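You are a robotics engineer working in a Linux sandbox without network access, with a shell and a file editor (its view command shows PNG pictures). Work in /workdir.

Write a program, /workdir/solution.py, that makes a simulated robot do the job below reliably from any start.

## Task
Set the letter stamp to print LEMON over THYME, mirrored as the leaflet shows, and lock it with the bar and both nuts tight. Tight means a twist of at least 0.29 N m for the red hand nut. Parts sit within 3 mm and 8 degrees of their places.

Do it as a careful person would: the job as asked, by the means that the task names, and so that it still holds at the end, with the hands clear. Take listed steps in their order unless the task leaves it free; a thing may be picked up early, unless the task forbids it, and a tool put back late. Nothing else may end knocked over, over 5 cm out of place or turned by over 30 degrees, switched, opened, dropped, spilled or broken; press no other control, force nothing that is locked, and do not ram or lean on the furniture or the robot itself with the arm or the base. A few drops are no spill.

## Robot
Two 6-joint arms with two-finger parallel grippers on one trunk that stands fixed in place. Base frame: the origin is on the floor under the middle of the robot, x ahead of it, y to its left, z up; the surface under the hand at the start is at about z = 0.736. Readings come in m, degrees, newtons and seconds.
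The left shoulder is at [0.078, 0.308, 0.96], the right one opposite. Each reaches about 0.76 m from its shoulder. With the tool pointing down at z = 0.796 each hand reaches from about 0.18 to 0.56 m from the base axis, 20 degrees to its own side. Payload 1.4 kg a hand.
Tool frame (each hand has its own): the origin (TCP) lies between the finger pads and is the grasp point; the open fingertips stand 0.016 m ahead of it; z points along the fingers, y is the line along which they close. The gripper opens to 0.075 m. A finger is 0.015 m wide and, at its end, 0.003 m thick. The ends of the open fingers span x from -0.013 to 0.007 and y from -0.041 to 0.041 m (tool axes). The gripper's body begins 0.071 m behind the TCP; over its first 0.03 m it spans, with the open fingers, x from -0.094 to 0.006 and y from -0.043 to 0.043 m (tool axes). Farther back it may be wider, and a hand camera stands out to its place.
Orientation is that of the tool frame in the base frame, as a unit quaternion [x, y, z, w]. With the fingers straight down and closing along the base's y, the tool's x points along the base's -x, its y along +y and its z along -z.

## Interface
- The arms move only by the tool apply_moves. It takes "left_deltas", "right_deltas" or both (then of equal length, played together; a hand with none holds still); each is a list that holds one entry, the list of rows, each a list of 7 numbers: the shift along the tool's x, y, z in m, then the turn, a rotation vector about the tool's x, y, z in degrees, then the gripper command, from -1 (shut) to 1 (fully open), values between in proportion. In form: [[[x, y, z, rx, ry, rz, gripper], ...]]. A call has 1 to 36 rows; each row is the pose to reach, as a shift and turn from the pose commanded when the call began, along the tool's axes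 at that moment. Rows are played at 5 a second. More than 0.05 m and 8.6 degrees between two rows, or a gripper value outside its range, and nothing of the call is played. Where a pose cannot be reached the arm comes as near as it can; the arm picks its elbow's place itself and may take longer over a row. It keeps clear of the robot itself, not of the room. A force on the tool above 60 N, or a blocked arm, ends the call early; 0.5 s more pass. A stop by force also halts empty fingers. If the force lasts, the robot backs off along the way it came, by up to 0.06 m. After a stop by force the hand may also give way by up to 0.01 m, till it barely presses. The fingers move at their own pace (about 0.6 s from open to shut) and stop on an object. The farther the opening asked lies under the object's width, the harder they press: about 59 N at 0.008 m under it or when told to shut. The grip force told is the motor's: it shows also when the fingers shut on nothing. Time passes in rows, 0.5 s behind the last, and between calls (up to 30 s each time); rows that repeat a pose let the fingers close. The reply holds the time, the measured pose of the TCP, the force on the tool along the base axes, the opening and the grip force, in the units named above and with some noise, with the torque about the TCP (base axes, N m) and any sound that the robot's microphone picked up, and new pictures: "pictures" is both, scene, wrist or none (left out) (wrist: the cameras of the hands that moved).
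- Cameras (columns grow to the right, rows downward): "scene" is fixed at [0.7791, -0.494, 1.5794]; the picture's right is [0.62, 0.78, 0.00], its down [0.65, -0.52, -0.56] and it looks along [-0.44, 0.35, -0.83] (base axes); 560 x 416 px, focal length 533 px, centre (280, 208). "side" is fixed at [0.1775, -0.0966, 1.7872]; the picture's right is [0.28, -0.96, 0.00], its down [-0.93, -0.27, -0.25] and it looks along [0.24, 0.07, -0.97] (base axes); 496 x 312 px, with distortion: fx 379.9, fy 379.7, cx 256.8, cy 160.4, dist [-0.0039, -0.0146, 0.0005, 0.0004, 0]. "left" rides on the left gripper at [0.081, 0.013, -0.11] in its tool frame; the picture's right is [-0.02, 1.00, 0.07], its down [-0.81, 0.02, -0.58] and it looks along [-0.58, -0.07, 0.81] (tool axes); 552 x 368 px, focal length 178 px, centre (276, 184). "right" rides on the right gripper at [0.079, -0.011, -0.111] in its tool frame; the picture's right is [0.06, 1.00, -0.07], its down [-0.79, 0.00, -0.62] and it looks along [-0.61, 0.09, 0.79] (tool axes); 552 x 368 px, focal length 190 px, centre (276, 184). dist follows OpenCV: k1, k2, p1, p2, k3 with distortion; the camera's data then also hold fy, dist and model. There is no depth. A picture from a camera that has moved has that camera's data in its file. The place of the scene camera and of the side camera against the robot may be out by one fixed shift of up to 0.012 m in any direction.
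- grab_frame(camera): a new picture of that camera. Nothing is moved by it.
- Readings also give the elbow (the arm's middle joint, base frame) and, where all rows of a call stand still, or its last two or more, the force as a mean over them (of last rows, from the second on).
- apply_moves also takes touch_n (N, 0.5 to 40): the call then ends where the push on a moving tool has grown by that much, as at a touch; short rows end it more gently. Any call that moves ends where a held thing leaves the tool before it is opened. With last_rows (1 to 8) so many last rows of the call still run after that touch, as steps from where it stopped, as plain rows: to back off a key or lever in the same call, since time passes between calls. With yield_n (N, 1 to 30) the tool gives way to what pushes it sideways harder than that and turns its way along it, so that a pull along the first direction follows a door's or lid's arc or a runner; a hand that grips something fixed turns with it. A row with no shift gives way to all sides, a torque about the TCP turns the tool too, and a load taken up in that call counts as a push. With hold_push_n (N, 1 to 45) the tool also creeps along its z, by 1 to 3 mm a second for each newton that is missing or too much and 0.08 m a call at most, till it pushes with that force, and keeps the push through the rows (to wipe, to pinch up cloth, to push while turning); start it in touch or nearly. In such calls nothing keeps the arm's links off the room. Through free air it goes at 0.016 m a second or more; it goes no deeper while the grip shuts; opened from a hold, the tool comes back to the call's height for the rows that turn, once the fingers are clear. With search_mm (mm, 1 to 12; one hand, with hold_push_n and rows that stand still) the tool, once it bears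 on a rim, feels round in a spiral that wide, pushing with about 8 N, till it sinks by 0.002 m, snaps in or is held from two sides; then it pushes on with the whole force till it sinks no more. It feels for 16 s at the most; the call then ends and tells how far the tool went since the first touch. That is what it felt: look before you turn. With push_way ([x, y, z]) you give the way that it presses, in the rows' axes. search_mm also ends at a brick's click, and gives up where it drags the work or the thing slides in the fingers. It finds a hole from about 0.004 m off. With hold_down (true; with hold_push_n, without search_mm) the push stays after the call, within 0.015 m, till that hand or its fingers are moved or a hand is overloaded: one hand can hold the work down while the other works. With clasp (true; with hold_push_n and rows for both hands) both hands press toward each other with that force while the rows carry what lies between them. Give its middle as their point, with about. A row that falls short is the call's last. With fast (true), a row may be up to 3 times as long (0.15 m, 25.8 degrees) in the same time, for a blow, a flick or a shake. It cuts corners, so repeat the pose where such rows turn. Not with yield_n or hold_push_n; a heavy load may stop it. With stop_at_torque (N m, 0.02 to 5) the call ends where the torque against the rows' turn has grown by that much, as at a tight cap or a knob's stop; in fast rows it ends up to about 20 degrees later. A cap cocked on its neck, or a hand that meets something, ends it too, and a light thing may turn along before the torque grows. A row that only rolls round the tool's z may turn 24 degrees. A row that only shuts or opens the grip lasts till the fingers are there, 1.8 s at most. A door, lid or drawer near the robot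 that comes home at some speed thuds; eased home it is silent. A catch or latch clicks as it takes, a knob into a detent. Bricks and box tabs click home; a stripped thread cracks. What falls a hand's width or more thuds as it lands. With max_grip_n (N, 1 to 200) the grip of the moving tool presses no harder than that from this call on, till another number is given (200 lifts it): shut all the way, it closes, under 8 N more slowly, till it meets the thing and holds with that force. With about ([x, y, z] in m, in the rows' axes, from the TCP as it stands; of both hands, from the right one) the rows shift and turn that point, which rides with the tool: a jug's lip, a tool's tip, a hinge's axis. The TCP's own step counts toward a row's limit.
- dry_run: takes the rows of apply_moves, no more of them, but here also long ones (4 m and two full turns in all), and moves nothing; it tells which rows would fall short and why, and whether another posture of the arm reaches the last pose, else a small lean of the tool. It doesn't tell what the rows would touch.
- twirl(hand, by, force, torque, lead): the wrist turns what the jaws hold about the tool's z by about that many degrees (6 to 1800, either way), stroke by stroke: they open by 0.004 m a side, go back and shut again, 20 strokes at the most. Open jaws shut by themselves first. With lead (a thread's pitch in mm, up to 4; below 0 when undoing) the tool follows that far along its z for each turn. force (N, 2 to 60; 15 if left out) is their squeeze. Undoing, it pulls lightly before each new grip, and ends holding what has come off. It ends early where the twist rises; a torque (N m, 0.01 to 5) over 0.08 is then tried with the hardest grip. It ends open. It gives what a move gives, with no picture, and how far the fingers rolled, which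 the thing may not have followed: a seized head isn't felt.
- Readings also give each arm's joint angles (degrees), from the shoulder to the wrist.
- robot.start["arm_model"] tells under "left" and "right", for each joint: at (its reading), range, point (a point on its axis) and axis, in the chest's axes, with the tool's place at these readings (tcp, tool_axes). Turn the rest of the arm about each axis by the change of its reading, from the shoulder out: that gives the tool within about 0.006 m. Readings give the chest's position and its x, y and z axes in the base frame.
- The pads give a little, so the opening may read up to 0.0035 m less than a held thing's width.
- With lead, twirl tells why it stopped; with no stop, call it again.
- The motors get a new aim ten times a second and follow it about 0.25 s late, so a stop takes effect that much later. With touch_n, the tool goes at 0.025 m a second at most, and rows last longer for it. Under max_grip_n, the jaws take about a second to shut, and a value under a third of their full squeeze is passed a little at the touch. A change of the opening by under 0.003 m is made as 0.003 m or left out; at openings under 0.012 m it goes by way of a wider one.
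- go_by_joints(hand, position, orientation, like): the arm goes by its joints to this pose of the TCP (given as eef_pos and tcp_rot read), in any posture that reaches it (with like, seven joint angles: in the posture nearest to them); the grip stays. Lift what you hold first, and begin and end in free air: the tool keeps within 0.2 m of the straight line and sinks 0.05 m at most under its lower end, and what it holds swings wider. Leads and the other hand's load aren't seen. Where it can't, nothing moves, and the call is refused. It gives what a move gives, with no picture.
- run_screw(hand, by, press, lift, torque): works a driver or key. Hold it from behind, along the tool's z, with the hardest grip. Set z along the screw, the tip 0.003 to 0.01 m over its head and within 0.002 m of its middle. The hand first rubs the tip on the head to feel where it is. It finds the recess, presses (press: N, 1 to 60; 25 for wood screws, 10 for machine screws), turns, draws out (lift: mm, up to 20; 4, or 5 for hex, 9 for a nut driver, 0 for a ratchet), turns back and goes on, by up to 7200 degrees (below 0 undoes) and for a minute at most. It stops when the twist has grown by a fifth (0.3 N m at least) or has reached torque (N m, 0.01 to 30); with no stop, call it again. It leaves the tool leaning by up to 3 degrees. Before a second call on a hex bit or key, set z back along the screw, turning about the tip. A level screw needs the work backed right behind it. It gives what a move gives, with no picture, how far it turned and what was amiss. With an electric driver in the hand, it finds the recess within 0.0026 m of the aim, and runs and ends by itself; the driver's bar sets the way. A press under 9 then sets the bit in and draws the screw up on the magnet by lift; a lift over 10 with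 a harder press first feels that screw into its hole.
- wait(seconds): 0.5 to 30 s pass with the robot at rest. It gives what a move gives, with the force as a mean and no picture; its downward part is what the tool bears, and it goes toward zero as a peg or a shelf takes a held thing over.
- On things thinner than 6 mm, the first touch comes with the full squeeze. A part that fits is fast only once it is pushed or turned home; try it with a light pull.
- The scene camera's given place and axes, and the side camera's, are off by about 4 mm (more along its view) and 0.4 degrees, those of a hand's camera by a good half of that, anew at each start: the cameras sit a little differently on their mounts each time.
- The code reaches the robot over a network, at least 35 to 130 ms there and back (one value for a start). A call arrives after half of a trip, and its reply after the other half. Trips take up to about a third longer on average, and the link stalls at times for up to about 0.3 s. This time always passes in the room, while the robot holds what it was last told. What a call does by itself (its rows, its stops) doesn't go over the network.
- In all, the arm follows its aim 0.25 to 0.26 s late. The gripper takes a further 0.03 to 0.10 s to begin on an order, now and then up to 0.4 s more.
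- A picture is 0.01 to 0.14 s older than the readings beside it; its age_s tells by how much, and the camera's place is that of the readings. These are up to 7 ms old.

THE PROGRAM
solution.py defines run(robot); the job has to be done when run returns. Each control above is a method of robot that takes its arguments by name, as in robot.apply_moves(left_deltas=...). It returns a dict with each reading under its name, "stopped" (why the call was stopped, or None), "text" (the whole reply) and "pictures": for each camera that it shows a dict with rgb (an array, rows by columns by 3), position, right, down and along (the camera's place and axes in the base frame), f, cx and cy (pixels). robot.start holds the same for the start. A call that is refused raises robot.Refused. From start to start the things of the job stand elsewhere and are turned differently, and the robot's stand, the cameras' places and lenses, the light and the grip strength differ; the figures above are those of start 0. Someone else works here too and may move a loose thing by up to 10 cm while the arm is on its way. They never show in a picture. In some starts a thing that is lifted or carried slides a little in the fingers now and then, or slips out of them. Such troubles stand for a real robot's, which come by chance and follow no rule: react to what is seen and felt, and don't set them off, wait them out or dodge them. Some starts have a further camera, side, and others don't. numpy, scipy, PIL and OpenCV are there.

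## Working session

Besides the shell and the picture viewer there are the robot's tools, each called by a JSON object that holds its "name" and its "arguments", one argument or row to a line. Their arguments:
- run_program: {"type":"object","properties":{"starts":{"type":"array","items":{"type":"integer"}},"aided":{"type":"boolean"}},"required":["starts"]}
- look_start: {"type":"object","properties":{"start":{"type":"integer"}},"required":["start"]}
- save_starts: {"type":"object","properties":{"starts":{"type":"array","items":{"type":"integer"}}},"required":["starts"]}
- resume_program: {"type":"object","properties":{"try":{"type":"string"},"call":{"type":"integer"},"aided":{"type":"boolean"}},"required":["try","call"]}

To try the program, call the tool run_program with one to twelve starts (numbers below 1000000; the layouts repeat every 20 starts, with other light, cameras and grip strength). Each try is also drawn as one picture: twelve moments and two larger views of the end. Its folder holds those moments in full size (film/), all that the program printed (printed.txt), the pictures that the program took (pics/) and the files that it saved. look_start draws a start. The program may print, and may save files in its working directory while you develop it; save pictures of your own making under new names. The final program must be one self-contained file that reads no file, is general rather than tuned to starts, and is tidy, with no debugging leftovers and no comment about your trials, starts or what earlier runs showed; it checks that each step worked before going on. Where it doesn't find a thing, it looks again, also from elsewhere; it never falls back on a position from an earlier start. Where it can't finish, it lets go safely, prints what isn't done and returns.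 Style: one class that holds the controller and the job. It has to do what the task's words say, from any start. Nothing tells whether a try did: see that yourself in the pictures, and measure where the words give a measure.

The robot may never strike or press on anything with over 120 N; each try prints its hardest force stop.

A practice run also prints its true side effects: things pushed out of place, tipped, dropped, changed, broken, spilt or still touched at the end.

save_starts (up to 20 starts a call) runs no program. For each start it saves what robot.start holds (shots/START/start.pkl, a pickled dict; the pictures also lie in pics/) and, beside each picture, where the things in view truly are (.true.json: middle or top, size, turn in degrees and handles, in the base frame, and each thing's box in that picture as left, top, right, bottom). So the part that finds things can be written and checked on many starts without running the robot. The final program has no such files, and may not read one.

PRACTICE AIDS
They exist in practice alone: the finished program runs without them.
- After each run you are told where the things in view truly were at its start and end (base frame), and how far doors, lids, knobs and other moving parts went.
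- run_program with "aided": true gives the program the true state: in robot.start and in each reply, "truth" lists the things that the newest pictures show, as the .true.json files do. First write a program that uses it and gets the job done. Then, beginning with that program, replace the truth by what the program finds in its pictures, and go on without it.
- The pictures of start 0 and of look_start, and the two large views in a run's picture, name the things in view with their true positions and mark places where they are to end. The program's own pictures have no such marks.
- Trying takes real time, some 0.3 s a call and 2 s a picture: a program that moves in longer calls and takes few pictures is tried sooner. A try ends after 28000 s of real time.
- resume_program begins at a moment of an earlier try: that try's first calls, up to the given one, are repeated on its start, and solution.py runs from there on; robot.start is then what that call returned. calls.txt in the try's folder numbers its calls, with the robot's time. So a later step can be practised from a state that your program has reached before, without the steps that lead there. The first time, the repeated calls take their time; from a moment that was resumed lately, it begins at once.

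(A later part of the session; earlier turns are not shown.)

```bash
cd /workdir; wc -l src/*.py; cat src/p1_geom.py src/p2_shapes.py
```

```text
   112 src/p1_geom.py
   123 src/p2_shapes.py
   366 src/p3_vision.py
   179 src/p4_plan.py
   202 src/p5_job.py
   298 src/p6_look.py
   182 src/p7_plan.py
   412 src/p8_do.py
  1874 total
"""Sets the letter stamp: two rows of type, the lock bar and both hand nuts.

Lengths are in metres and angles in degrees; the parts' shapes are in millimetres at nominal size.
"""
from collections import Counter
from contextlib import suppress
from functools import lru_cache
from itertools import product
from types import SimpleNamespace

import cv2
import numpy as np
from scipy import ndimage
from scipy.optimize import least_squares
from scipy.spatial.transform import Rotation

# ---------------------------------------------------------------- poses


def turn(axis, angle):
    """Turn about axis 0, 1 or 2 as a 4x4 pose; an array of angles gives an array of poses."""
    angle = np.radians(angle)
    i, j = (axis + 1) % 3, (axis + 2) % 3
    pose = np.tile(np.eye(4), np.shape(angle) + (1, 1))
    pose[..., i, i] = pose[..., j, j] = np.cos(angle)
    pose[..., j, i] = np.sin(angle)
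    pose[..., i, j] = -np.sin(angle)
    return pose


def shift(x=0.0, y=0.0, z=0.0):
    """Shift as a 4x4 pose; arrays give an array of poses."""
    offset = np.stack(np.broadcast_arrays(x, y, z), -1)
    pose = np.tile(np.eye(4), offset.shape[:-1] + (1, 1))
    pose[..., :3, 3] = offset
    return pose


def from_vector(vector):
    """Pose from a shift and a rotation vector."""
    pose = np.eye(4)
    pose[:3, 3] = vector[:3]
    pose[:3, :3] = cv2.Rodrigues(np.radians(np.asarray(vector[3:6], float)))[0]
    return pose


def to_vector(pose):
    """Shift and rotation vector of a pose."""
    spin = Rotation.from_matrix(pose[..., :3, :3]).as_rotvec(degrees=True)
    return np.concatenate([pose[..., :3, 3], spin], -1)


def apply(pose, points):
    return np.asarray(points) @ pose[:3, :3].T + pose[:3, 3]


def heading(vector):
    return np.degrees(np.arctan2(vector[1], vector[0]))


def wrap(angle, period=360.0):
    return (angle + period / 2) % period - period / 2


inv = np.linalg.inv
norm = np.linalg.norm
DOWN = turn(1, 180)

# ---------------------------------------------------------------- the arms

HANDS = ("left", "right")
ARM_BASE = {"left": np.array([0.06, 0.3, 0.96]), "right": np.array([0.06, -0.3, 0.96])}
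SHOULDER, UPPER_ARM, FOREARM, WRIST, TOOL = 0.02, 0.264, (0.245, 0.06), 0.074, (0.044, 0.1663)
JOINT_LOW = np.array([-100, -60, 24, -84, 20, -114])
JOINT_HIGH = np.array([100, 112, 168, 85, 160, 114])


def forward(hand, joints):
    """Tool poses for joint angles, both arms counted with the signs of the right one."""
    q = np.moveaxis(np.asarray(joints, float), -1, 0)
    return (shift(*ARM_BASE[hand]) @ turn(2, q[0]) @ shift(SHOULDER) @ turn(1, q[1])
            @ shift(z=UPPER_ARM) @ turn(1, q[2] - 90) @ shift(FOREARM[0], 0, FOREARM[1])
            @ turn(1, q[3] - 90) @ shift(z=-WRIST) @ turn(0, 90 - q[4]) @ turn(2, -q[5])
            @ shift(-TOOL[0], 0, -TOOL[1]) @ DOWN)


def inverse(hand, poses):
    """Joint angles for tool poses; out of reach, the elbow comes out straight."""
    x, y, z, tcp = (np.moveaxis(poses[..., :3, k], -1, 0) for k in range(4))
    wrist = [tcp[k] - TOOL[1] * z[k] - TOOL[0] * x[k] - ARM_BASE[hand][k] for k in range(3)]
    swing = np.arctan2(wrist[1], wrist[0])
    c, s = np.cos(swing), np.sin(swing)
    pitch = np.arctan2(-z[0] * c - z[1] * s, -z[2])
    lean = np.arcsin(np.clip(z[0] * s - z[1] * c, -1, 1))
    ahead = np.array([c * np.cos(pitch), s * np.cos(pitch), -np.sin(pitch)])
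    roll = np.arctan2((y * ahead).sum(0), -(x * ahead).sum(0))
    out = np.hypot(wrist[0], wrist[1]) + WRIST * np.sin(pitch) - SHOULDER
    up = wrist[2] + WRIST * np.cos(pitch)
    lower = np.hypot(*FOREARM)
    bend = np.arccos(np.clip((out**2 + up**2 - UPPER_ARM**2 - lower**2) / (2 * UPPER_ARM * lower), -1, 1))
    shoulder = np.arctan2(out, up) - np.arctan2(lower * np.sin(bend), UPPER_ARM + lower * np.cos(bend))
    elbow = bend + np.arctan2(FOREARM[1], FOREARM[0])
    return np.degrees(np.stack([swing, shoulder, elbow, pitch - shoulder - elbow + np.pi, lean + np.pi / 2, roll], -1))


def other_than(hand):
    return HANDS[hand == "left"]


def within_limits(joints):
    return ((joints > JOINT_LOW) & (joints < JOINT_HIGH)).all(-1)


# ---------------------------------------------------------------- the parts' shapes

MM = 0.001
PLATE, STUD, POCKET_DEPTH, PITCH, ROW, STUD_X = 32.0, 17.0, 8.0, 16.5, 17.0, 72.0
FOOT, STEM, STEM_SIZE = 8.0, 30.5, (13.6, 15.8)
SIZE = {"block": (13.6, 24.0, 33.0), "nut": (25.2, 25.2, 13.0), "bar": (167.6, 16.2, 8.0),
        "stamp": (180.0, 80.0, PLATE)}
MAT = 4.0
ROWS = {"LEMON": ROW, "THYME": -ROW}
SYMMETRY = {"nut": 60, "bar": 180, "stamp": 180, "O": 180, "N": 180, "H": 180, "?": 180}

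# Name and place on the stamp of each part, in the leaflet's order; mirrored, the words run from right to left.
TYPE_SEATS = [(letter, (2 - k) * PITCH, y, PLATE - POCKET_DEPTH) for word, y in ROWS.items() for k, letter in enumerate(word)]
BAR_SEAT = ("bar", 0.0, 0.0, PLATE)
SEATS = TYPE_SEATS + [BAR_SEAT] + [("nut", x, 0.0, PLATE + SIZE["bar"][2]) for x in (STUD_X, -STUD_X)]


def rectangle(length, width, x=0.0, y=0.0):
    return np.array([(1, 1), (-1, 1), (-1, -1), (1, -1)]) * [length / 2, width / 2] + [x, y]


def circle(radius, x=0.0, count=12):
    angle = np.linspace(0, 2 * np.pi, count, endpoint=False)
    return np.stack([x + radius * np.cos(angle), radius * np.sin(angle)], 1)


# The strokes of each letter as it prints; the type carries their mirror image.
STROKES = {
    "L": [[(-1, 1), (-1, -1), (0.9, -1)]],
    "E": [[(1, 1), (-1, 1), (-1, -1), (1, -1)], [(-1, 0), (0.5, 0)]],
    "M": [[(-1, -1), (-1, 1), (0, -0.3), (1, 1), (1, -1)]],
    "O": [circle(1.0)[np.arange(13) % 12]],
    "N": [[(-1, -1), (-1, 1), (1, -1), (1, 1)]],
    "T": [[(-1, 1), (1, 1)], [(0, 1), (0, -1)]],
    "H": [[(-1, 1), (-1, -1)], [(1, 1), (1, -1)], [(-1, 0), (1, 0)]],
    "Y": [[(-1, 1), (0, -0.1), (1, 1)], [(0, -0.1), (0, -1)]],
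    "A": [[(-1, -1), (0, 1), (1, -1)], [(-0.7, -0.4), (0.7, -0.4)]],
    "R": [[(-1, -1), (-1, 1), (0.6, 1), (1, 0.5), (0.6, 0), (-1, 0)], [(0, 0), (1, -1)]],
}
LETTER_SPAN, STROKE_WIDTH, STROKE_END = (4.25, 5.65), 1.9, 0.6


def letter_outlines(letter):
    outlines = []
    for line in STROKES.get(letter, STROKES["O"]):
        points = np.array(line) * LETTER_SPAN * [-1, 1]
            stroke = rectangle(norm(b - a) + 2 * STROKE_END, STROKE_WIDTH)
            outlines.append(stroke @ turn(2, heading(b - a))[:2, :2].T + (a + b) / 2)
    return outlines


# Colours against the table's, in linear light.
COLOUR = {"cream": (1.0, 1.0, 1.0), "ink": (0.08, 0.06, 0.07), "wood": (0.12, 0.06, 0.05), "steel": (1.0, 1.1, 1.7),
          "brass": (0.9, 0.5, 0.06), "red": (0.8, 0.08, 0.1), "hole": (0.06, 0.04, 0.04), "rim": (0.25, 0.2, 0.2)}

# Least and most that a part's red and blue may be against its green, as logarithms.
TINT = {"block": [(-0.35, -0.95), (0.65, 0.25)], "nut": [(1.1, -3), (5, 2)], "bar": [(-0.2, -4), (1.3, -0.7)],
        "stamp": [(-1, -1), (1, 1)]}


def layers_of(name):
    """A part as layers from the bottom up: outlines, lower and upper height, material."""
    length, width, height = SIZE[kind_of(name)]
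    if name == "stamp":
        pockets = [rectangle(14.6, 25.0, k * PITCH, y) for k in range(-2, 3) for y in ROWS.values()]
        plate, floor = [rectangle(172.0, 72.0)], PLATE - POCKET_DEPTH
        return [([rectangle(length, width)], 0, floor, "wood"), (plate, floor, PLATE, "rim"),
                (plate, PLATE, PLATE, "steel"), (pockets, PLATE, PLATE, "hole")]
    if name == "bar":
        outline = rectangle(length - 8, width - 8).repeat(3, 0) + circle(4.2) @ turn(2, -15)[:2, :2]
        return [([outline], 0, height, "brass")]
    if name == "nut":
        lobes = circle(12.75 - 1.25 * np.cos(np.arange(36) * np.pi / 3), count=36)
        return [([circle(8.0)], 0, 3, "red"), ([lobes], 3, height, "red"), ([circle(3.5)], height, height, "hole")]
    return [([rectangle(length, width)], 0, FOOT, "cream"), ([rectangle(*STEM_SIZE)], FOOT, STEM, "cream"),
            (letter_outlines(name), STEM, height, "ink")]


def kind_of(name):
    """Blocks are named by their letter, or "?" while it is unread; other parts by their kind."""
    return name if name in SIZE else "block"


def build_shape(layers, scale):
    """Flat faces of a stack of layers; faces of one material that look the same way share a shade."""
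    faces, shades = [], {}
    for outlines, low, high, material in layers:
        for outline in outlines if high > low else ():
            for a, b in zip(outline, np.roll(outline, -1, 0)):
                normal = np.array([b[1] - a[1], a[0] - b[0], 0]) / norm(b - a)
                way = "top" if material == "ink" else round(heading(normal) / 90) % 4
                faces.append(([(*a, low), (*b, low), (*b, high), (*a, high)], normal, (material, way), (low + high) / 2))
        for outline in outlines:
            faces.append(([(*p, high) for p in outline], (0, 0, 1), (material, "top"), (low + high) / 2))
            if low == 0:
                faces.append(([(*p, low) for p in outline], (0, 0, -1), (material, "bottom"), high / 2))
    corners, normals, keys, levels = zip(*faces)
    shade = np.array([shades.setdefault(key, len(shades)) for key in keys])
    points, first = np.concatenate(corners) * scale * MM, np.cumsum([0] + [len(c) for c in corners])
    colours = np.array([np.multiply(COLOUR[material], 1.0 if way == "top" else 0.55) for material, way in shades])
    return SimpleNamespace(points=points, first=first, normals=np.array(normals, float), shade=shade, colours=colours,
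                           offsets=(points[first[:-1]] * normals).sum(1), levels=np.array(levels) * scale * MM)


@lru_cache(maxsize=None)
def shape_of(name, scale, fitted=()):
    """Shape of a part, with the parts (name, x, y, z) that have been fitted to it."""
    stack = {}
    for part, x, y, z in ((name, 0, 0, 0),) + fitted:
        for outlines, low, high, material in layers_of(part):
            low, high = (max(h + z, PLATE) if z else h for h in (low, high))
            stack.setdefault((low, high, material), []).extend(outline + [x, y] for outline in outlines)
    return build_shape([(outlines, *key) for key, outlines in stack.items()], scale)


def finger_corners(side, opening):
    """Corners of one wedge-shaped finger in the tool frame."""
    sections = [(16, -5, 6, 3), (0, -19, 7, 6), (-67, -70, 15, 28)]
    return np.array([(x * MM, side * (opening / 2 + y * MM), z * MM)
                     for z, back, front, thick in sections for x in (back, front) for y in (0, thick)])
```

```bash
cd /workdir; cat src/p3_vision.py
```

```text
# ---------------------------------------------------------------- pictures

LINEAR_LIGHT = ((np.arange(256) / 255) ** 2.2).astype(np.float32)
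FAINT_EDGE = 0.02


def blur(image, sigma):
    return cv2.GaussianBlur(image, (0, 0), sigma).reshape(image.shape)


def disc(radius):
    return cv2.getStructuringElement(cv2.MORPH_ELLIPSE, (2 * radius + 1,) * 2)


def masked_blur(image, mask, sigma, elsewhere=None):
    """Local mean of a colour image over the pixels of the mask alone."""
    weight = mask.astype(np.float32)[..., None]
    return (blur(image * weight, sigma) + 0.01 * (image if elsewhere is None else elsewhere)) / (blur(weight, sigma) + 0.01)


def fill_in(image, mask, sigma):
    """The colours under the mask, carried out over the whole image."""
    overall = image[mask].mean(0) if mask.any() else image.mean((0, 1))
    return masked_blur(image, mask, sigma, masked_blur(image, mask, 3 * sigma, overall))


def correlation(a, b):
    if len(a) < 8:
        return 0.0
    a, b = a - a.mean(), b - b.mean()
    return float(a @ b / (norm(a) * norm(b) + 1e-9))


def edge_field(image, faint=0.0):
    """The edges' directions at each pixel as vectors of the doubled angle; with `faint`, stronger edges all count alike."""
    across, down = (cv2.Scharr(image, -1, *way, scale=1 / 32).reshape(*image.shape[:2], -1) for way in ((1, 0), (0, 1)))
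    field = np.dstack([(across**2 - down**2).mean(2), (2 * across * down).mean(2)])
    return field / ((across**2 + down**2).mean(2, keepdims=True) + faint**2) if faint else field


def edge_support(light, cover, mask):
    """Share of the edges of a drawn region along which the picture has edges too."""
    drawn = edge_field(cover)[mask]
    return float((drawn * edge_field(np.log(light + 0.004), FAINT_EDGE)[mask]).sum() / (norm(drawn, axis=1).sum() + 1e-6))


def camera_pose(picture):
    u, _, v = np.linalg.svd(np.array([picture["right"], picture["down"], picture["along"]]).T)
    pose = shift(*picture["position"])
    pose[:3, :3] = u @ v
    return pose


def make_view(picture, pose):
    """A picture in linear light, with its lens, its pose and the mask of what is not hidden."""
    lens = np.array([[picture["f"], 0, picture["cx"] - 0.5], [0, picture["f"], picture["cy"] - 0.5], [0, 0, 1]])
    light = blur(LINEAR_LIGHT[np.asarray(picture["rgb"])], 0.7)
    return SimpleNamespace(light=light, lens=lens, pose=pose, clear=np.ones(light.shape[:2], np.uint8))


def altered(record, **changes):
    return SimpleNamespace(**{**vars(record), **changes})


def shrink(view, factor):
    if factor == 1:
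        return view
    light = blur(view.light, 0.75 * factor)[::factor, ::factor]
    clear = cv2.erode(view.clear, disc(factor))[::factor, ::factor]
    return SimpleNamespace(light=light, clear=clear, pose=view.pose, lens=view.lens / [[factor], [factor], [1]])


def project(lens, points):
    """Pixels of points that are given in the camera's frame."""
    return (points / np.maximum(points[..., 2:], 0.005))[..., :2] * lens[0, 0] + lens[:2, 2]


def hide(view, corners):
    """Takes a convex body out of a view's mask."""
    hull = cv2.convexHull(np.round(project(view.lens, apply(inv(view.pose), corners))).astype(np.int32))
    cv2.fillConvexPoly(view.clear, hull, 0)
    cv2.polylines(view.clear, [hull], True, 0, 3)


def render(shape, pose, lens, size, fine):
    """Number of the face (from 1) at each pixel, on a grid `fine` times finer; pose is in the camera's frame."""
    eye = inv(pose)[:3, 3]
    corners = np.round(((project(lens, apply(pose, shape.points)) + 0.5) * fine - 0.5) * 16).astype(np.int32)
    image = np.zeros((size[1] * fine, size[0] * fine), np.uint16)
    order = np.argsort(-abs(shape.levels - eye[2]), kind="stable")
    for k in order[(shape.normals @ eye > shape.offsets)[order]]:
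        cv2.fillPoly(image, [corners[shape.first[k]:shape.first[k + 1]]], int(k) + 1, shift=4)
    return image


def compare(view, shape, pose, softness):
    """Renders a shape at a pose and compares it with the picture; None where too little of it is in view.

    The background is carried in from around the shape, and each shade gets the colour that suits the picture
    best. `slopes` tells how the rendering changes as the shape moves, bright areas bleed and edges soften.
    """
    pose = inv(view.pose) @ pose
    points = apply(pose, shape.points)
    corners = project(view.lens, points)
    low = np.maximum(corners.min(0).astype(int) - 8, 0)
    high = np.minimum(corners.max(0).astype(int) + 9, view.clear.shape[::-1])
    if (high - low).min() < 14 or points[:, 2].min() < 0.02:
        return None
    size, window = tuple((high - low).tolist()), np.s_[low[1]:high[1], low[0]:high[0]]
    light, clear, lens = view.light[window], view.clear[window] > 0, view.lens.copy()
    lens[:2, 2] -= low
    fine = 7 if size[0] * size[1] < 10000 else 5
    faces = render(shape, pose, lens, size, fine)
    shades = np.append(0, shape.shade + 1).astype(np.uint8).take(faces)
    cover = np.dstack([cv2.resize(cv2.inRange(shades, k, k), size, interpolation=cv2.INTER_AREA)
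                       for k in range(len(shape.colours) + 1)])
    near = cv2.dilate((cover[..., 0] < 200).astype(np.uint8), disc(2)) > 0
    used = near & clear
    if used.sum() < 40:
        return None

    cover = blur(cover.astype(np.float32) / 255, softness**0.5)
    behind = fill_in(light, clear & ~near, 1.5)
    gain = 1 / (np.maximum(masked_blur(light, clear, 3.0).mean(2, keepdims=True), 0.3 * light[used].mean()) + 0.003)
    known, largest = cover[..., :1] * behind, 1 + cover[..., 1:].sum((0, 1)).argmax()
    pure = cv2.erode(((cover[..., largest] > 0.9) & clear).astype(np.uint8), disc(1)) > 0
    if pure.sum() > 150:
        known = known + cover[..., [largest]] * (fill_in(light, pure, 3.0) - light[pure].mean(0))
    share, rest = (cover[..., 1:] * gain)[used], ((light - known) * gain)[used]
    ridge = 0.01 * gain.mean()**2
    colours = np.linalg.solve(share.T @ share + ridge * np.eye(share.shape[1]), share.T @ rest + ridge * light[used].mean(0))
    dark = shape.colours.max(1) < 0.3
    body = np.average(colours[~dark], 0, share.sum(0)[~dark] + 1e-6).clip(0.001)
    colours[dark] = np.minimum(colours[dark], 0.35 * body.max())
    model = known + cover[..., 1:] @ np.maximum(colours, 0).astype(np.float32)
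    error, contrast = (((image - masked_blur(image, used, 2.0)) * gain)[used] for image in (light - model, light - behind))

    face = faces[fine // 2::fine, fine // 2::fine].astype(int) - 1
    rays = np.dstack([*np.meshgrid(*map(np.arange, size)), np.ones(face.shape)]) @ inv(lens).T
    facing = np.minimum((rays * (shape.normals @ pose[:3, :3].T)[face]).sum(2), -1e-6)
    depth = np.where(face >= 0, (shape.offsets - shape.normals @ inv(pose)[:3, 3])[face] / facing, np.inf)
    depth = cv2.erode(depth.clip(points[:, 2].min(), points[:, 2].max()), disc(2))[used][:, None, None]
    rays = rays[used][:, None]
    across, down = ((cv2.Scharr(model, -1, *way, scale=1 / 32) * gain)[used] for way in ((1, 0), (0, 1)))
    push = np.dstack([-across, -down, across * rays[..., 0] + down * rays[..., 1]]) * lens[0, 0] / depth
    twist = np.cross(rays * depth - pose[:3, 3], push)
    slopes = np.dstack([push @ view.pose[:3, :3].T * MM, np.radians(twist @ view.pose[:3, :3].T),
                        np.hypot(across, down), (cv2.Laplacian(model, -1) * gain)[used]])
    marks = used & (cover[..., 1:][..., dark].sum(2) > 0.05) & (cover[..., 0] < 0.15)
    detail = correlation(light[marks].sum(1), model[marks].sum(1))
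    compare.debug = (light, model, used)  #dev
    return SimpleNamespace(error=error, contrast=contrast, slopes=slopes.reshape(-1, 8), seen=used.sum() / near.sum(),
                           detail=detail, tint=np.log(body[::2] / body[1]), outline=edge_support(light, cover[..., 0], clear),
                           strokes=edge_support(light, cover[..., 1:][..., dark].sum(2), clear))


def fit(view, shape, guess, spread, stages=(1,), steps=7):
    """Moves a shape until its rendering matches the picture, which is first shrunk by each factor of `stages`.

    `spread` is how far the guess may be off, in mm and degrees along the axes of the view's frame. The result
    holds the pose, the share of the local contrast that it explains, and how firmly the picture fixes the pose.
    """
    result = SimpleNamespace(pose=guess, score=0.0, firmness=np.zeros((6, 6)), seen=0.0, detail=0.0, outline=0.0, strokes=0.0, tint=np.zeros(2))
    prior, moved = np.diag(np.append(1 / np.square(spread), [0, 0])), np.zeros(8)
    for factor in stages:
        small, softness = shrink(view, factor), 0.9
        for _ in range(steps * factor):
            match = compare(small, shape, result.pose, softness)
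            if match is None:
                result.score = 0.0
                break
            misfit = (match.error**2).mean(1)
            weight = np.repeat(1 / (1 + misfit / (8 * misfit.mean() + 1e-9)), 3) / (30 * misfit.mean() + 1e-4)
            normal = match.slopes.T @ (match.slopes * weight[:, None]) + np.diag([0] * 6 + [10, 10])
            step = np.linalg.solve(normal + prior, match.slopes.T @ (match.error.ravel() * weight) - prior @ moved)
            moved += step
            softness = np.clip(softness + 2 * step[7], 0.45, 1.6)
            result.pose = (shift(*guess[:3, 3]) @ from_vector(moved[:6] * [MM, MM, MM, 1, 1, 1])
                           @ shift(*-guess[:3, 3]) @ guess)
            unexplained = match.error.ravel() - match.slopes[:, 6:] @ step[6:].clip(-0.25, 0.25)
            result.score = max(0.0, 1 - (unexplained**2).sum() / ((match.contrast**2).sum() + 1e-9))
            result.firmness = normal[:6, :6] - normal[:6, 6:] @ inv(normal[6:, 6:]) @ normal[6:, :6]
            result.seen, result.detail, result.tint = match.seen, match.detail, match.tint
            result.outline, result.strokes = match.outline, match.strokes
            result.debug = compare.debug  #dev
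            if step[:6] @ result.firmness @ step[:6] < 0.1 / factor:
                break
    return result


def sample(view, places):
    """A picture's colours and mask at a table of points."""
    pixels = project(view.lens, apply(inv(view.pose), places)).astype(np.float32)
    light = cv2.remap(view.light, pixels, None, cv2.INTER_LINEAR, borderMode=cv2.BORDER_REPLICATE)
    return light + 0.002, cv2.remap(view.clear, pixels, None, cv2.INTER_NEAREST) > 0


def plan_view(view, centre, reach, cell):
    """The picture laid on the level plane through `centre`: colours, mask and the place of each cell."""
    steps = np.arange(-round(reach / cell), round(reach / cell) + 1) * cell
    places = np.dstack(np.meshgrid(steps, -steps) + (np.zeros((len(steps),) * 2),)) + centre
    return *sample(view, places), places


def plan_sketch(shape, pose, centre, eye, count, cell, ground=0.9):
    """What plan_view would show of a shape on a plain ground, seen from `eye`."""
    offset = (eye - centre) / cell
    lens = np.array([[offset[2], 0, count + offset[0]], [0, offset[2], count - offset[1]], [0, 0, 1]])
    size = (2 * count + 1,) * 2
    faces = render(shape, inv(shift(*eye) @ turn(0, 180)) @ pose, lens, size, 4)
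    colours = np.vstack([(ground,) * 3, shape.colours[shape.shade]]).astype(np.float32)
    return blur(cv2.resize(colours.take(faces, 0), size, interpolation=cv2.INTER_AREA), 0.9)


def peaks(scores, least, radius, count):
    rows, columns = np.nonzero((scores > least) & (scores == cv2.dilate(scores, disc(radius))))
    return sorted(zip(rows, columns), key=lambda at: -scores[at])[:count]


def seek(view, shape, poses, height, reach, cell, count=1, by_edges=False):
    """Rough poses: each of `poses` is slid over the level plane at `height`, by up to `reach`."""
    def tones(light, clear):
        tone = np.log(light) @ np.float32([[0, 1, 0], [0.6, -1, -1], [0, 0, 1]])
        return (tone - masked_blur(tone, clear, 4.0)) * clear[..., None]

    centre = np.array([*poses[:, :2, 3].mean(0), height])
    half = int(norm(carry_points(poses, shape.points)[..., :2] - centre[:2], axis=2).max() / cell) + 7
    light, clear, places = plan_view(view, centre, reach + half * cell, cell)
    image, scores = edge_field(np.log(light), FAINT_EDGE) * clear[..., None] if by_edges else tones(light, clear), []
    for pose in poses:
        sketch = plan_sketch(shape, pose, centre, view.pose[:3, 3], half, cell, 4.0 if by_edges else 0.9)
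        if by_edges:
            pattern = edge_field(np.log(sketch))
            scores.append(cv2.matchTemplate(image, pattern, cv2.TM_CCORR) / (norm(pattern, axis=2).sum() + 1e-6))
        else:
            pattern = tones(sketch, np.ones(sketch.shape[:2], bool))
            covered = cv2.dilate((abs(sketch - 0.9).max(2) > 0.05).astype(np.float32), disc(4))
            energy = cv2.matchTemplate((image**2).sum(2) + 0.02, covered, cv2.TM_CCORR)
            scores.append(cv2.matchTemplate(image, pattern, cv2.TM_CCORR) / np.sqrt(energy) / (norm(pattern) + 1e-6))
    best, scores = np.argmax(scores, 0), np.max(scores, 0)
    return [(scores[at], shift(*places[half:, half:][at] - centre) @ poses[best[at]]) for at in peaks(scores, 0.25, 5, count)]


@lru_cache(maxsize=None)
def letter_patterns():
    """Every letter at every turn, as seen from straight above."""
    keys = list(product(STROKES, range(0, 360, 12)))
    top = np.array([0, 0, SIZE["block"][2] * MM])
    patterns = np.sqrt([plan_sketch(shape_of(letter, 1.0), turn(2, yaw), top, top * 100, 8, MM).mean(2)[disc(8) > 0]
                        for letter, yaw in keys])
    patterns -= patterns.mean(1, keepdims=True)
    return keys, patterns / norm(patterns, axis=1, keepdims=True)


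def seek_letters(view, centre, reach, scale):
    """For each spot round `centre` (on the table) that looks like an upright block, its likeliest letters and poses."""
    rise = np.array([0, 0, (STEM + 1) * scale * MM])
    light, clear, places = plan_view(view, centre + rise, reach + 0.01, scale * MM)
    grey = np.sqrt(light.mean(2))
    strokes = blur(1 - grey / cv2.morphologyEx(grey, cv2.MORPH_CLOSE, disc(5)), 3.0)
    sight = places - view.pose[:3, 3]
    steep = norm(sight[..., :2], axis=2) < -1.6 * sight[..., 2]
    inside = cv2.erode(clear.astype(np.uint8), disc(8), borderValue=0) > 0
    rows, columns = np.nonzero((strokes > 0.035) & steep & inside)
    windows = np.lib.stride_tricks.sliding_window_view(grey, (17, 17))[rows - 8, columns - 8][:, disc(8) > 0]
    windows = windows - windows.mean(1, keepdims=True)
    keys, patterns = letter_patterns()
    match = (windows / (norm(windows, axis=1, keepdims=True) + 1e-6)) @ patterns.T
    scores, index = np.zeros(grey.shape, np.float32), np.zeros(grey.shape, int)
    scores[rows, columns], index[rows, columns] = match.max(1), np.arange(len(rows))
    spots = []
    for row, column in peaks(scores, 0.6, 8, 25):
        around = np.s_[row - 3:row + 4, column - 3:column + 4]
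        local = match[index[around].ravel()] * (scores[around].reshape(-1, 1) > 0)
        by_turn = local.max(0).reshape(len(STROKES), -1)
        by_turn = (by_turn * (by_turn >= ndimage.maximum_filter1d(by_turn, 5, mode="wrap"))).ravel()
        spots.append([(keys[k][0], shift(*places[around].reshape(-1, 3)[local[:, k].argmax()] - rise) @ turn(2, keys[k][1]))
                      for k in np.argsort(-by_turn)[:4] if by_turn[k] > by_turn.max() - 0.15])
    return spots


def lying_poses(centre, scale):
    """A block that has fallen on either of its sides at `centre`, at every turn."""
    length, width, height = np.multiply(SIZE["block"], scale * MM)
    sides = [shift(-height / 2, 0, length / 2) @ turn(1, 90), shift(0, height / 2, 0.55 * width) @ turn(0, 100)]
    return [shift(*centre) @ turn(2, np.arange(0, 360, 15)) @ side for side in sides]


def sight(view, kind, centre, reach, scale, doubt=0.1):
    """All upright blocks, lying blocks ("?"), nuts or bars that a picture shows within `reach` of a point under them.

    `doubt` is how many degrees the camera's tilt may be off.
    """
    def guesses(poses, height, cell, count):
        found = seek(view, shape_of(kind, scale), poses, centre[2] + height * scale * MM, reach, cell, count, kind == "?")
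        return [[(kind, pose)] for likeness, pose in found if likeness > 0.45]

    def judged(name, pose):
        match = match_part(view, name, scale, pose, (6, 6, 2 * doubt, doubt, doubt, 10))
        edges = match.outline if name in SIZE else match.strokes * max(match.outline, 0)**0.5
        return altered(match, quality=match.quality * np.clip(edges / (0.45 if name in STROKES else 0.6), 0, 1)**2)

    if kind == "block":
        spots = seek_letters(view, centre, reach, scale)
    elif kind == "?":
        spots = [spot for poses in lying_poses(centre, scale) for spot in guesses(poses, SIZE["block"][0], 0.0012, 8)]
    else:
        step, cell = (15, 0.0015) if kind == "nut" else (5, 0.003)
        spots = guesses(shift(*centre) @ turn(2, np.arange(0, SYMMETRY[kind], step)), SIZE[kind][2], cell, 4)
    sightings = []
    for likeliest, *others in spots:
        matches = [judged(*likeliest)]
        matches += [judged(*other) for other in others if matches[0].score > 0.3]
        sightings.append(max(matches, key=lambda match: match.quality))
    return [sighting for sighting in sightings if sighting.quality > (0.35 if kind == "block" else 0.5)]


def align_ends(view, pose, scale):
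    """Slides the pose of the bar along its length until the ends that are in view lie where its colour ends."""
    length, _, height = np.multiply(SIZE["bar"], scale * MM)
    steps, eye, slides = np.arange(-40, 41) * 0.5 * MM, (inv(pose) @ view.pose)[0, 3], []
    for end in (-1, 1):
        points = np.stack(grid(end * (length / 2 + steps), [-4 * MM, 4 * MM], [height * (end * eye < length / 2)]), 1)
        light, clear = sample(view, apply(pose, points).reshape(-1, 2, 3))
        profile = light.mean(1)
        yellow = np.log(profile[:, 0] / profile[:, 2])
        rough = np.cumsum((yellow - np.median(yellow[-20:])).clip(0, 0.7) - 0.35).argmax()
        near = abs(steps - steps[rough]) < 4 * MM
        if clear.any(1)[near].all() and 4 < rough < len(steps) - 5:
            slides.append(end * np.average(steps, weights=near * norm(np.gradient(profile, axis=0), axis=1)**2 + 1e-15))
    return pose @ shift(np.mean(slides or 0))


def match_part(view, name, scale, guess, spread, stages=(1,), fitted=()):
    """A sighting: the fit of a named part, with its pose in the camera's frame and its quality from 0 to 1.

    The bar gleams unevenly, so it is fitted by its hue alone.
    """
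    shape = shape_of(name, scale, fitted)
    if name == "bar":
        hues = altered(view, light=0.5 * (view.light + 1e-4) / (view.light.max(2, keepdims=True) + 1e-4))
        pose = align_ends(view, fit(hues, shape, guess, spread, (4, 2, 1), 3).pose, scale)
        match = fit(hues, shape, pose, [0.01] * 6, (2,))
    else:
        match = fit(view, shape, guess, spread, stages)
    least, most = TINT[kind_of(name)]
    quality = match.score * (match.detail if name in STROKES else 0.9) * ((match.tint > least) & (match.tint < most)).all()
    return altered(match, name=name, view=view, scale=scale, local=inv(view.pose) @ match.pose, quality=quality)


def mosaic(views, centre, cell, measure):
    """Median over the views of a measure that is taken on the logarithm of their plan views, and the cells' places."""
    plans = []
    for view in views:
        light, clear, places = plan_view(view, centre, 0.5, cell)
        ahead, values = apply(inv(view.pose), places), np.atleast_3d(measure(np.log(light)))
        clear = (cv2.erode(clear.astype(np.uint8), disc(2)) > 0) & (norm(ahead, axis=2) < 0.48) & (ahead[..., 2] > 0.05)
        plans.append(np.ma.masked_array(values, np.broadcast_to(~clear[..., None], values.shape)))
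    return np.ma.median(np.ma.stack(plans), 0).filled(0).squeeze(), places


def standing_out(tone):
    """How much each cell differs from its surroundings; straight edges don't count."""
    levels = (255 + 40 * tone).clip(0, 255).astype(np.uint8)
    return blur(cv2.absdiff(levels, cv2.medianBlur(levels, 15)).max(2) / 40, 1.0).clip(0, 1)
```

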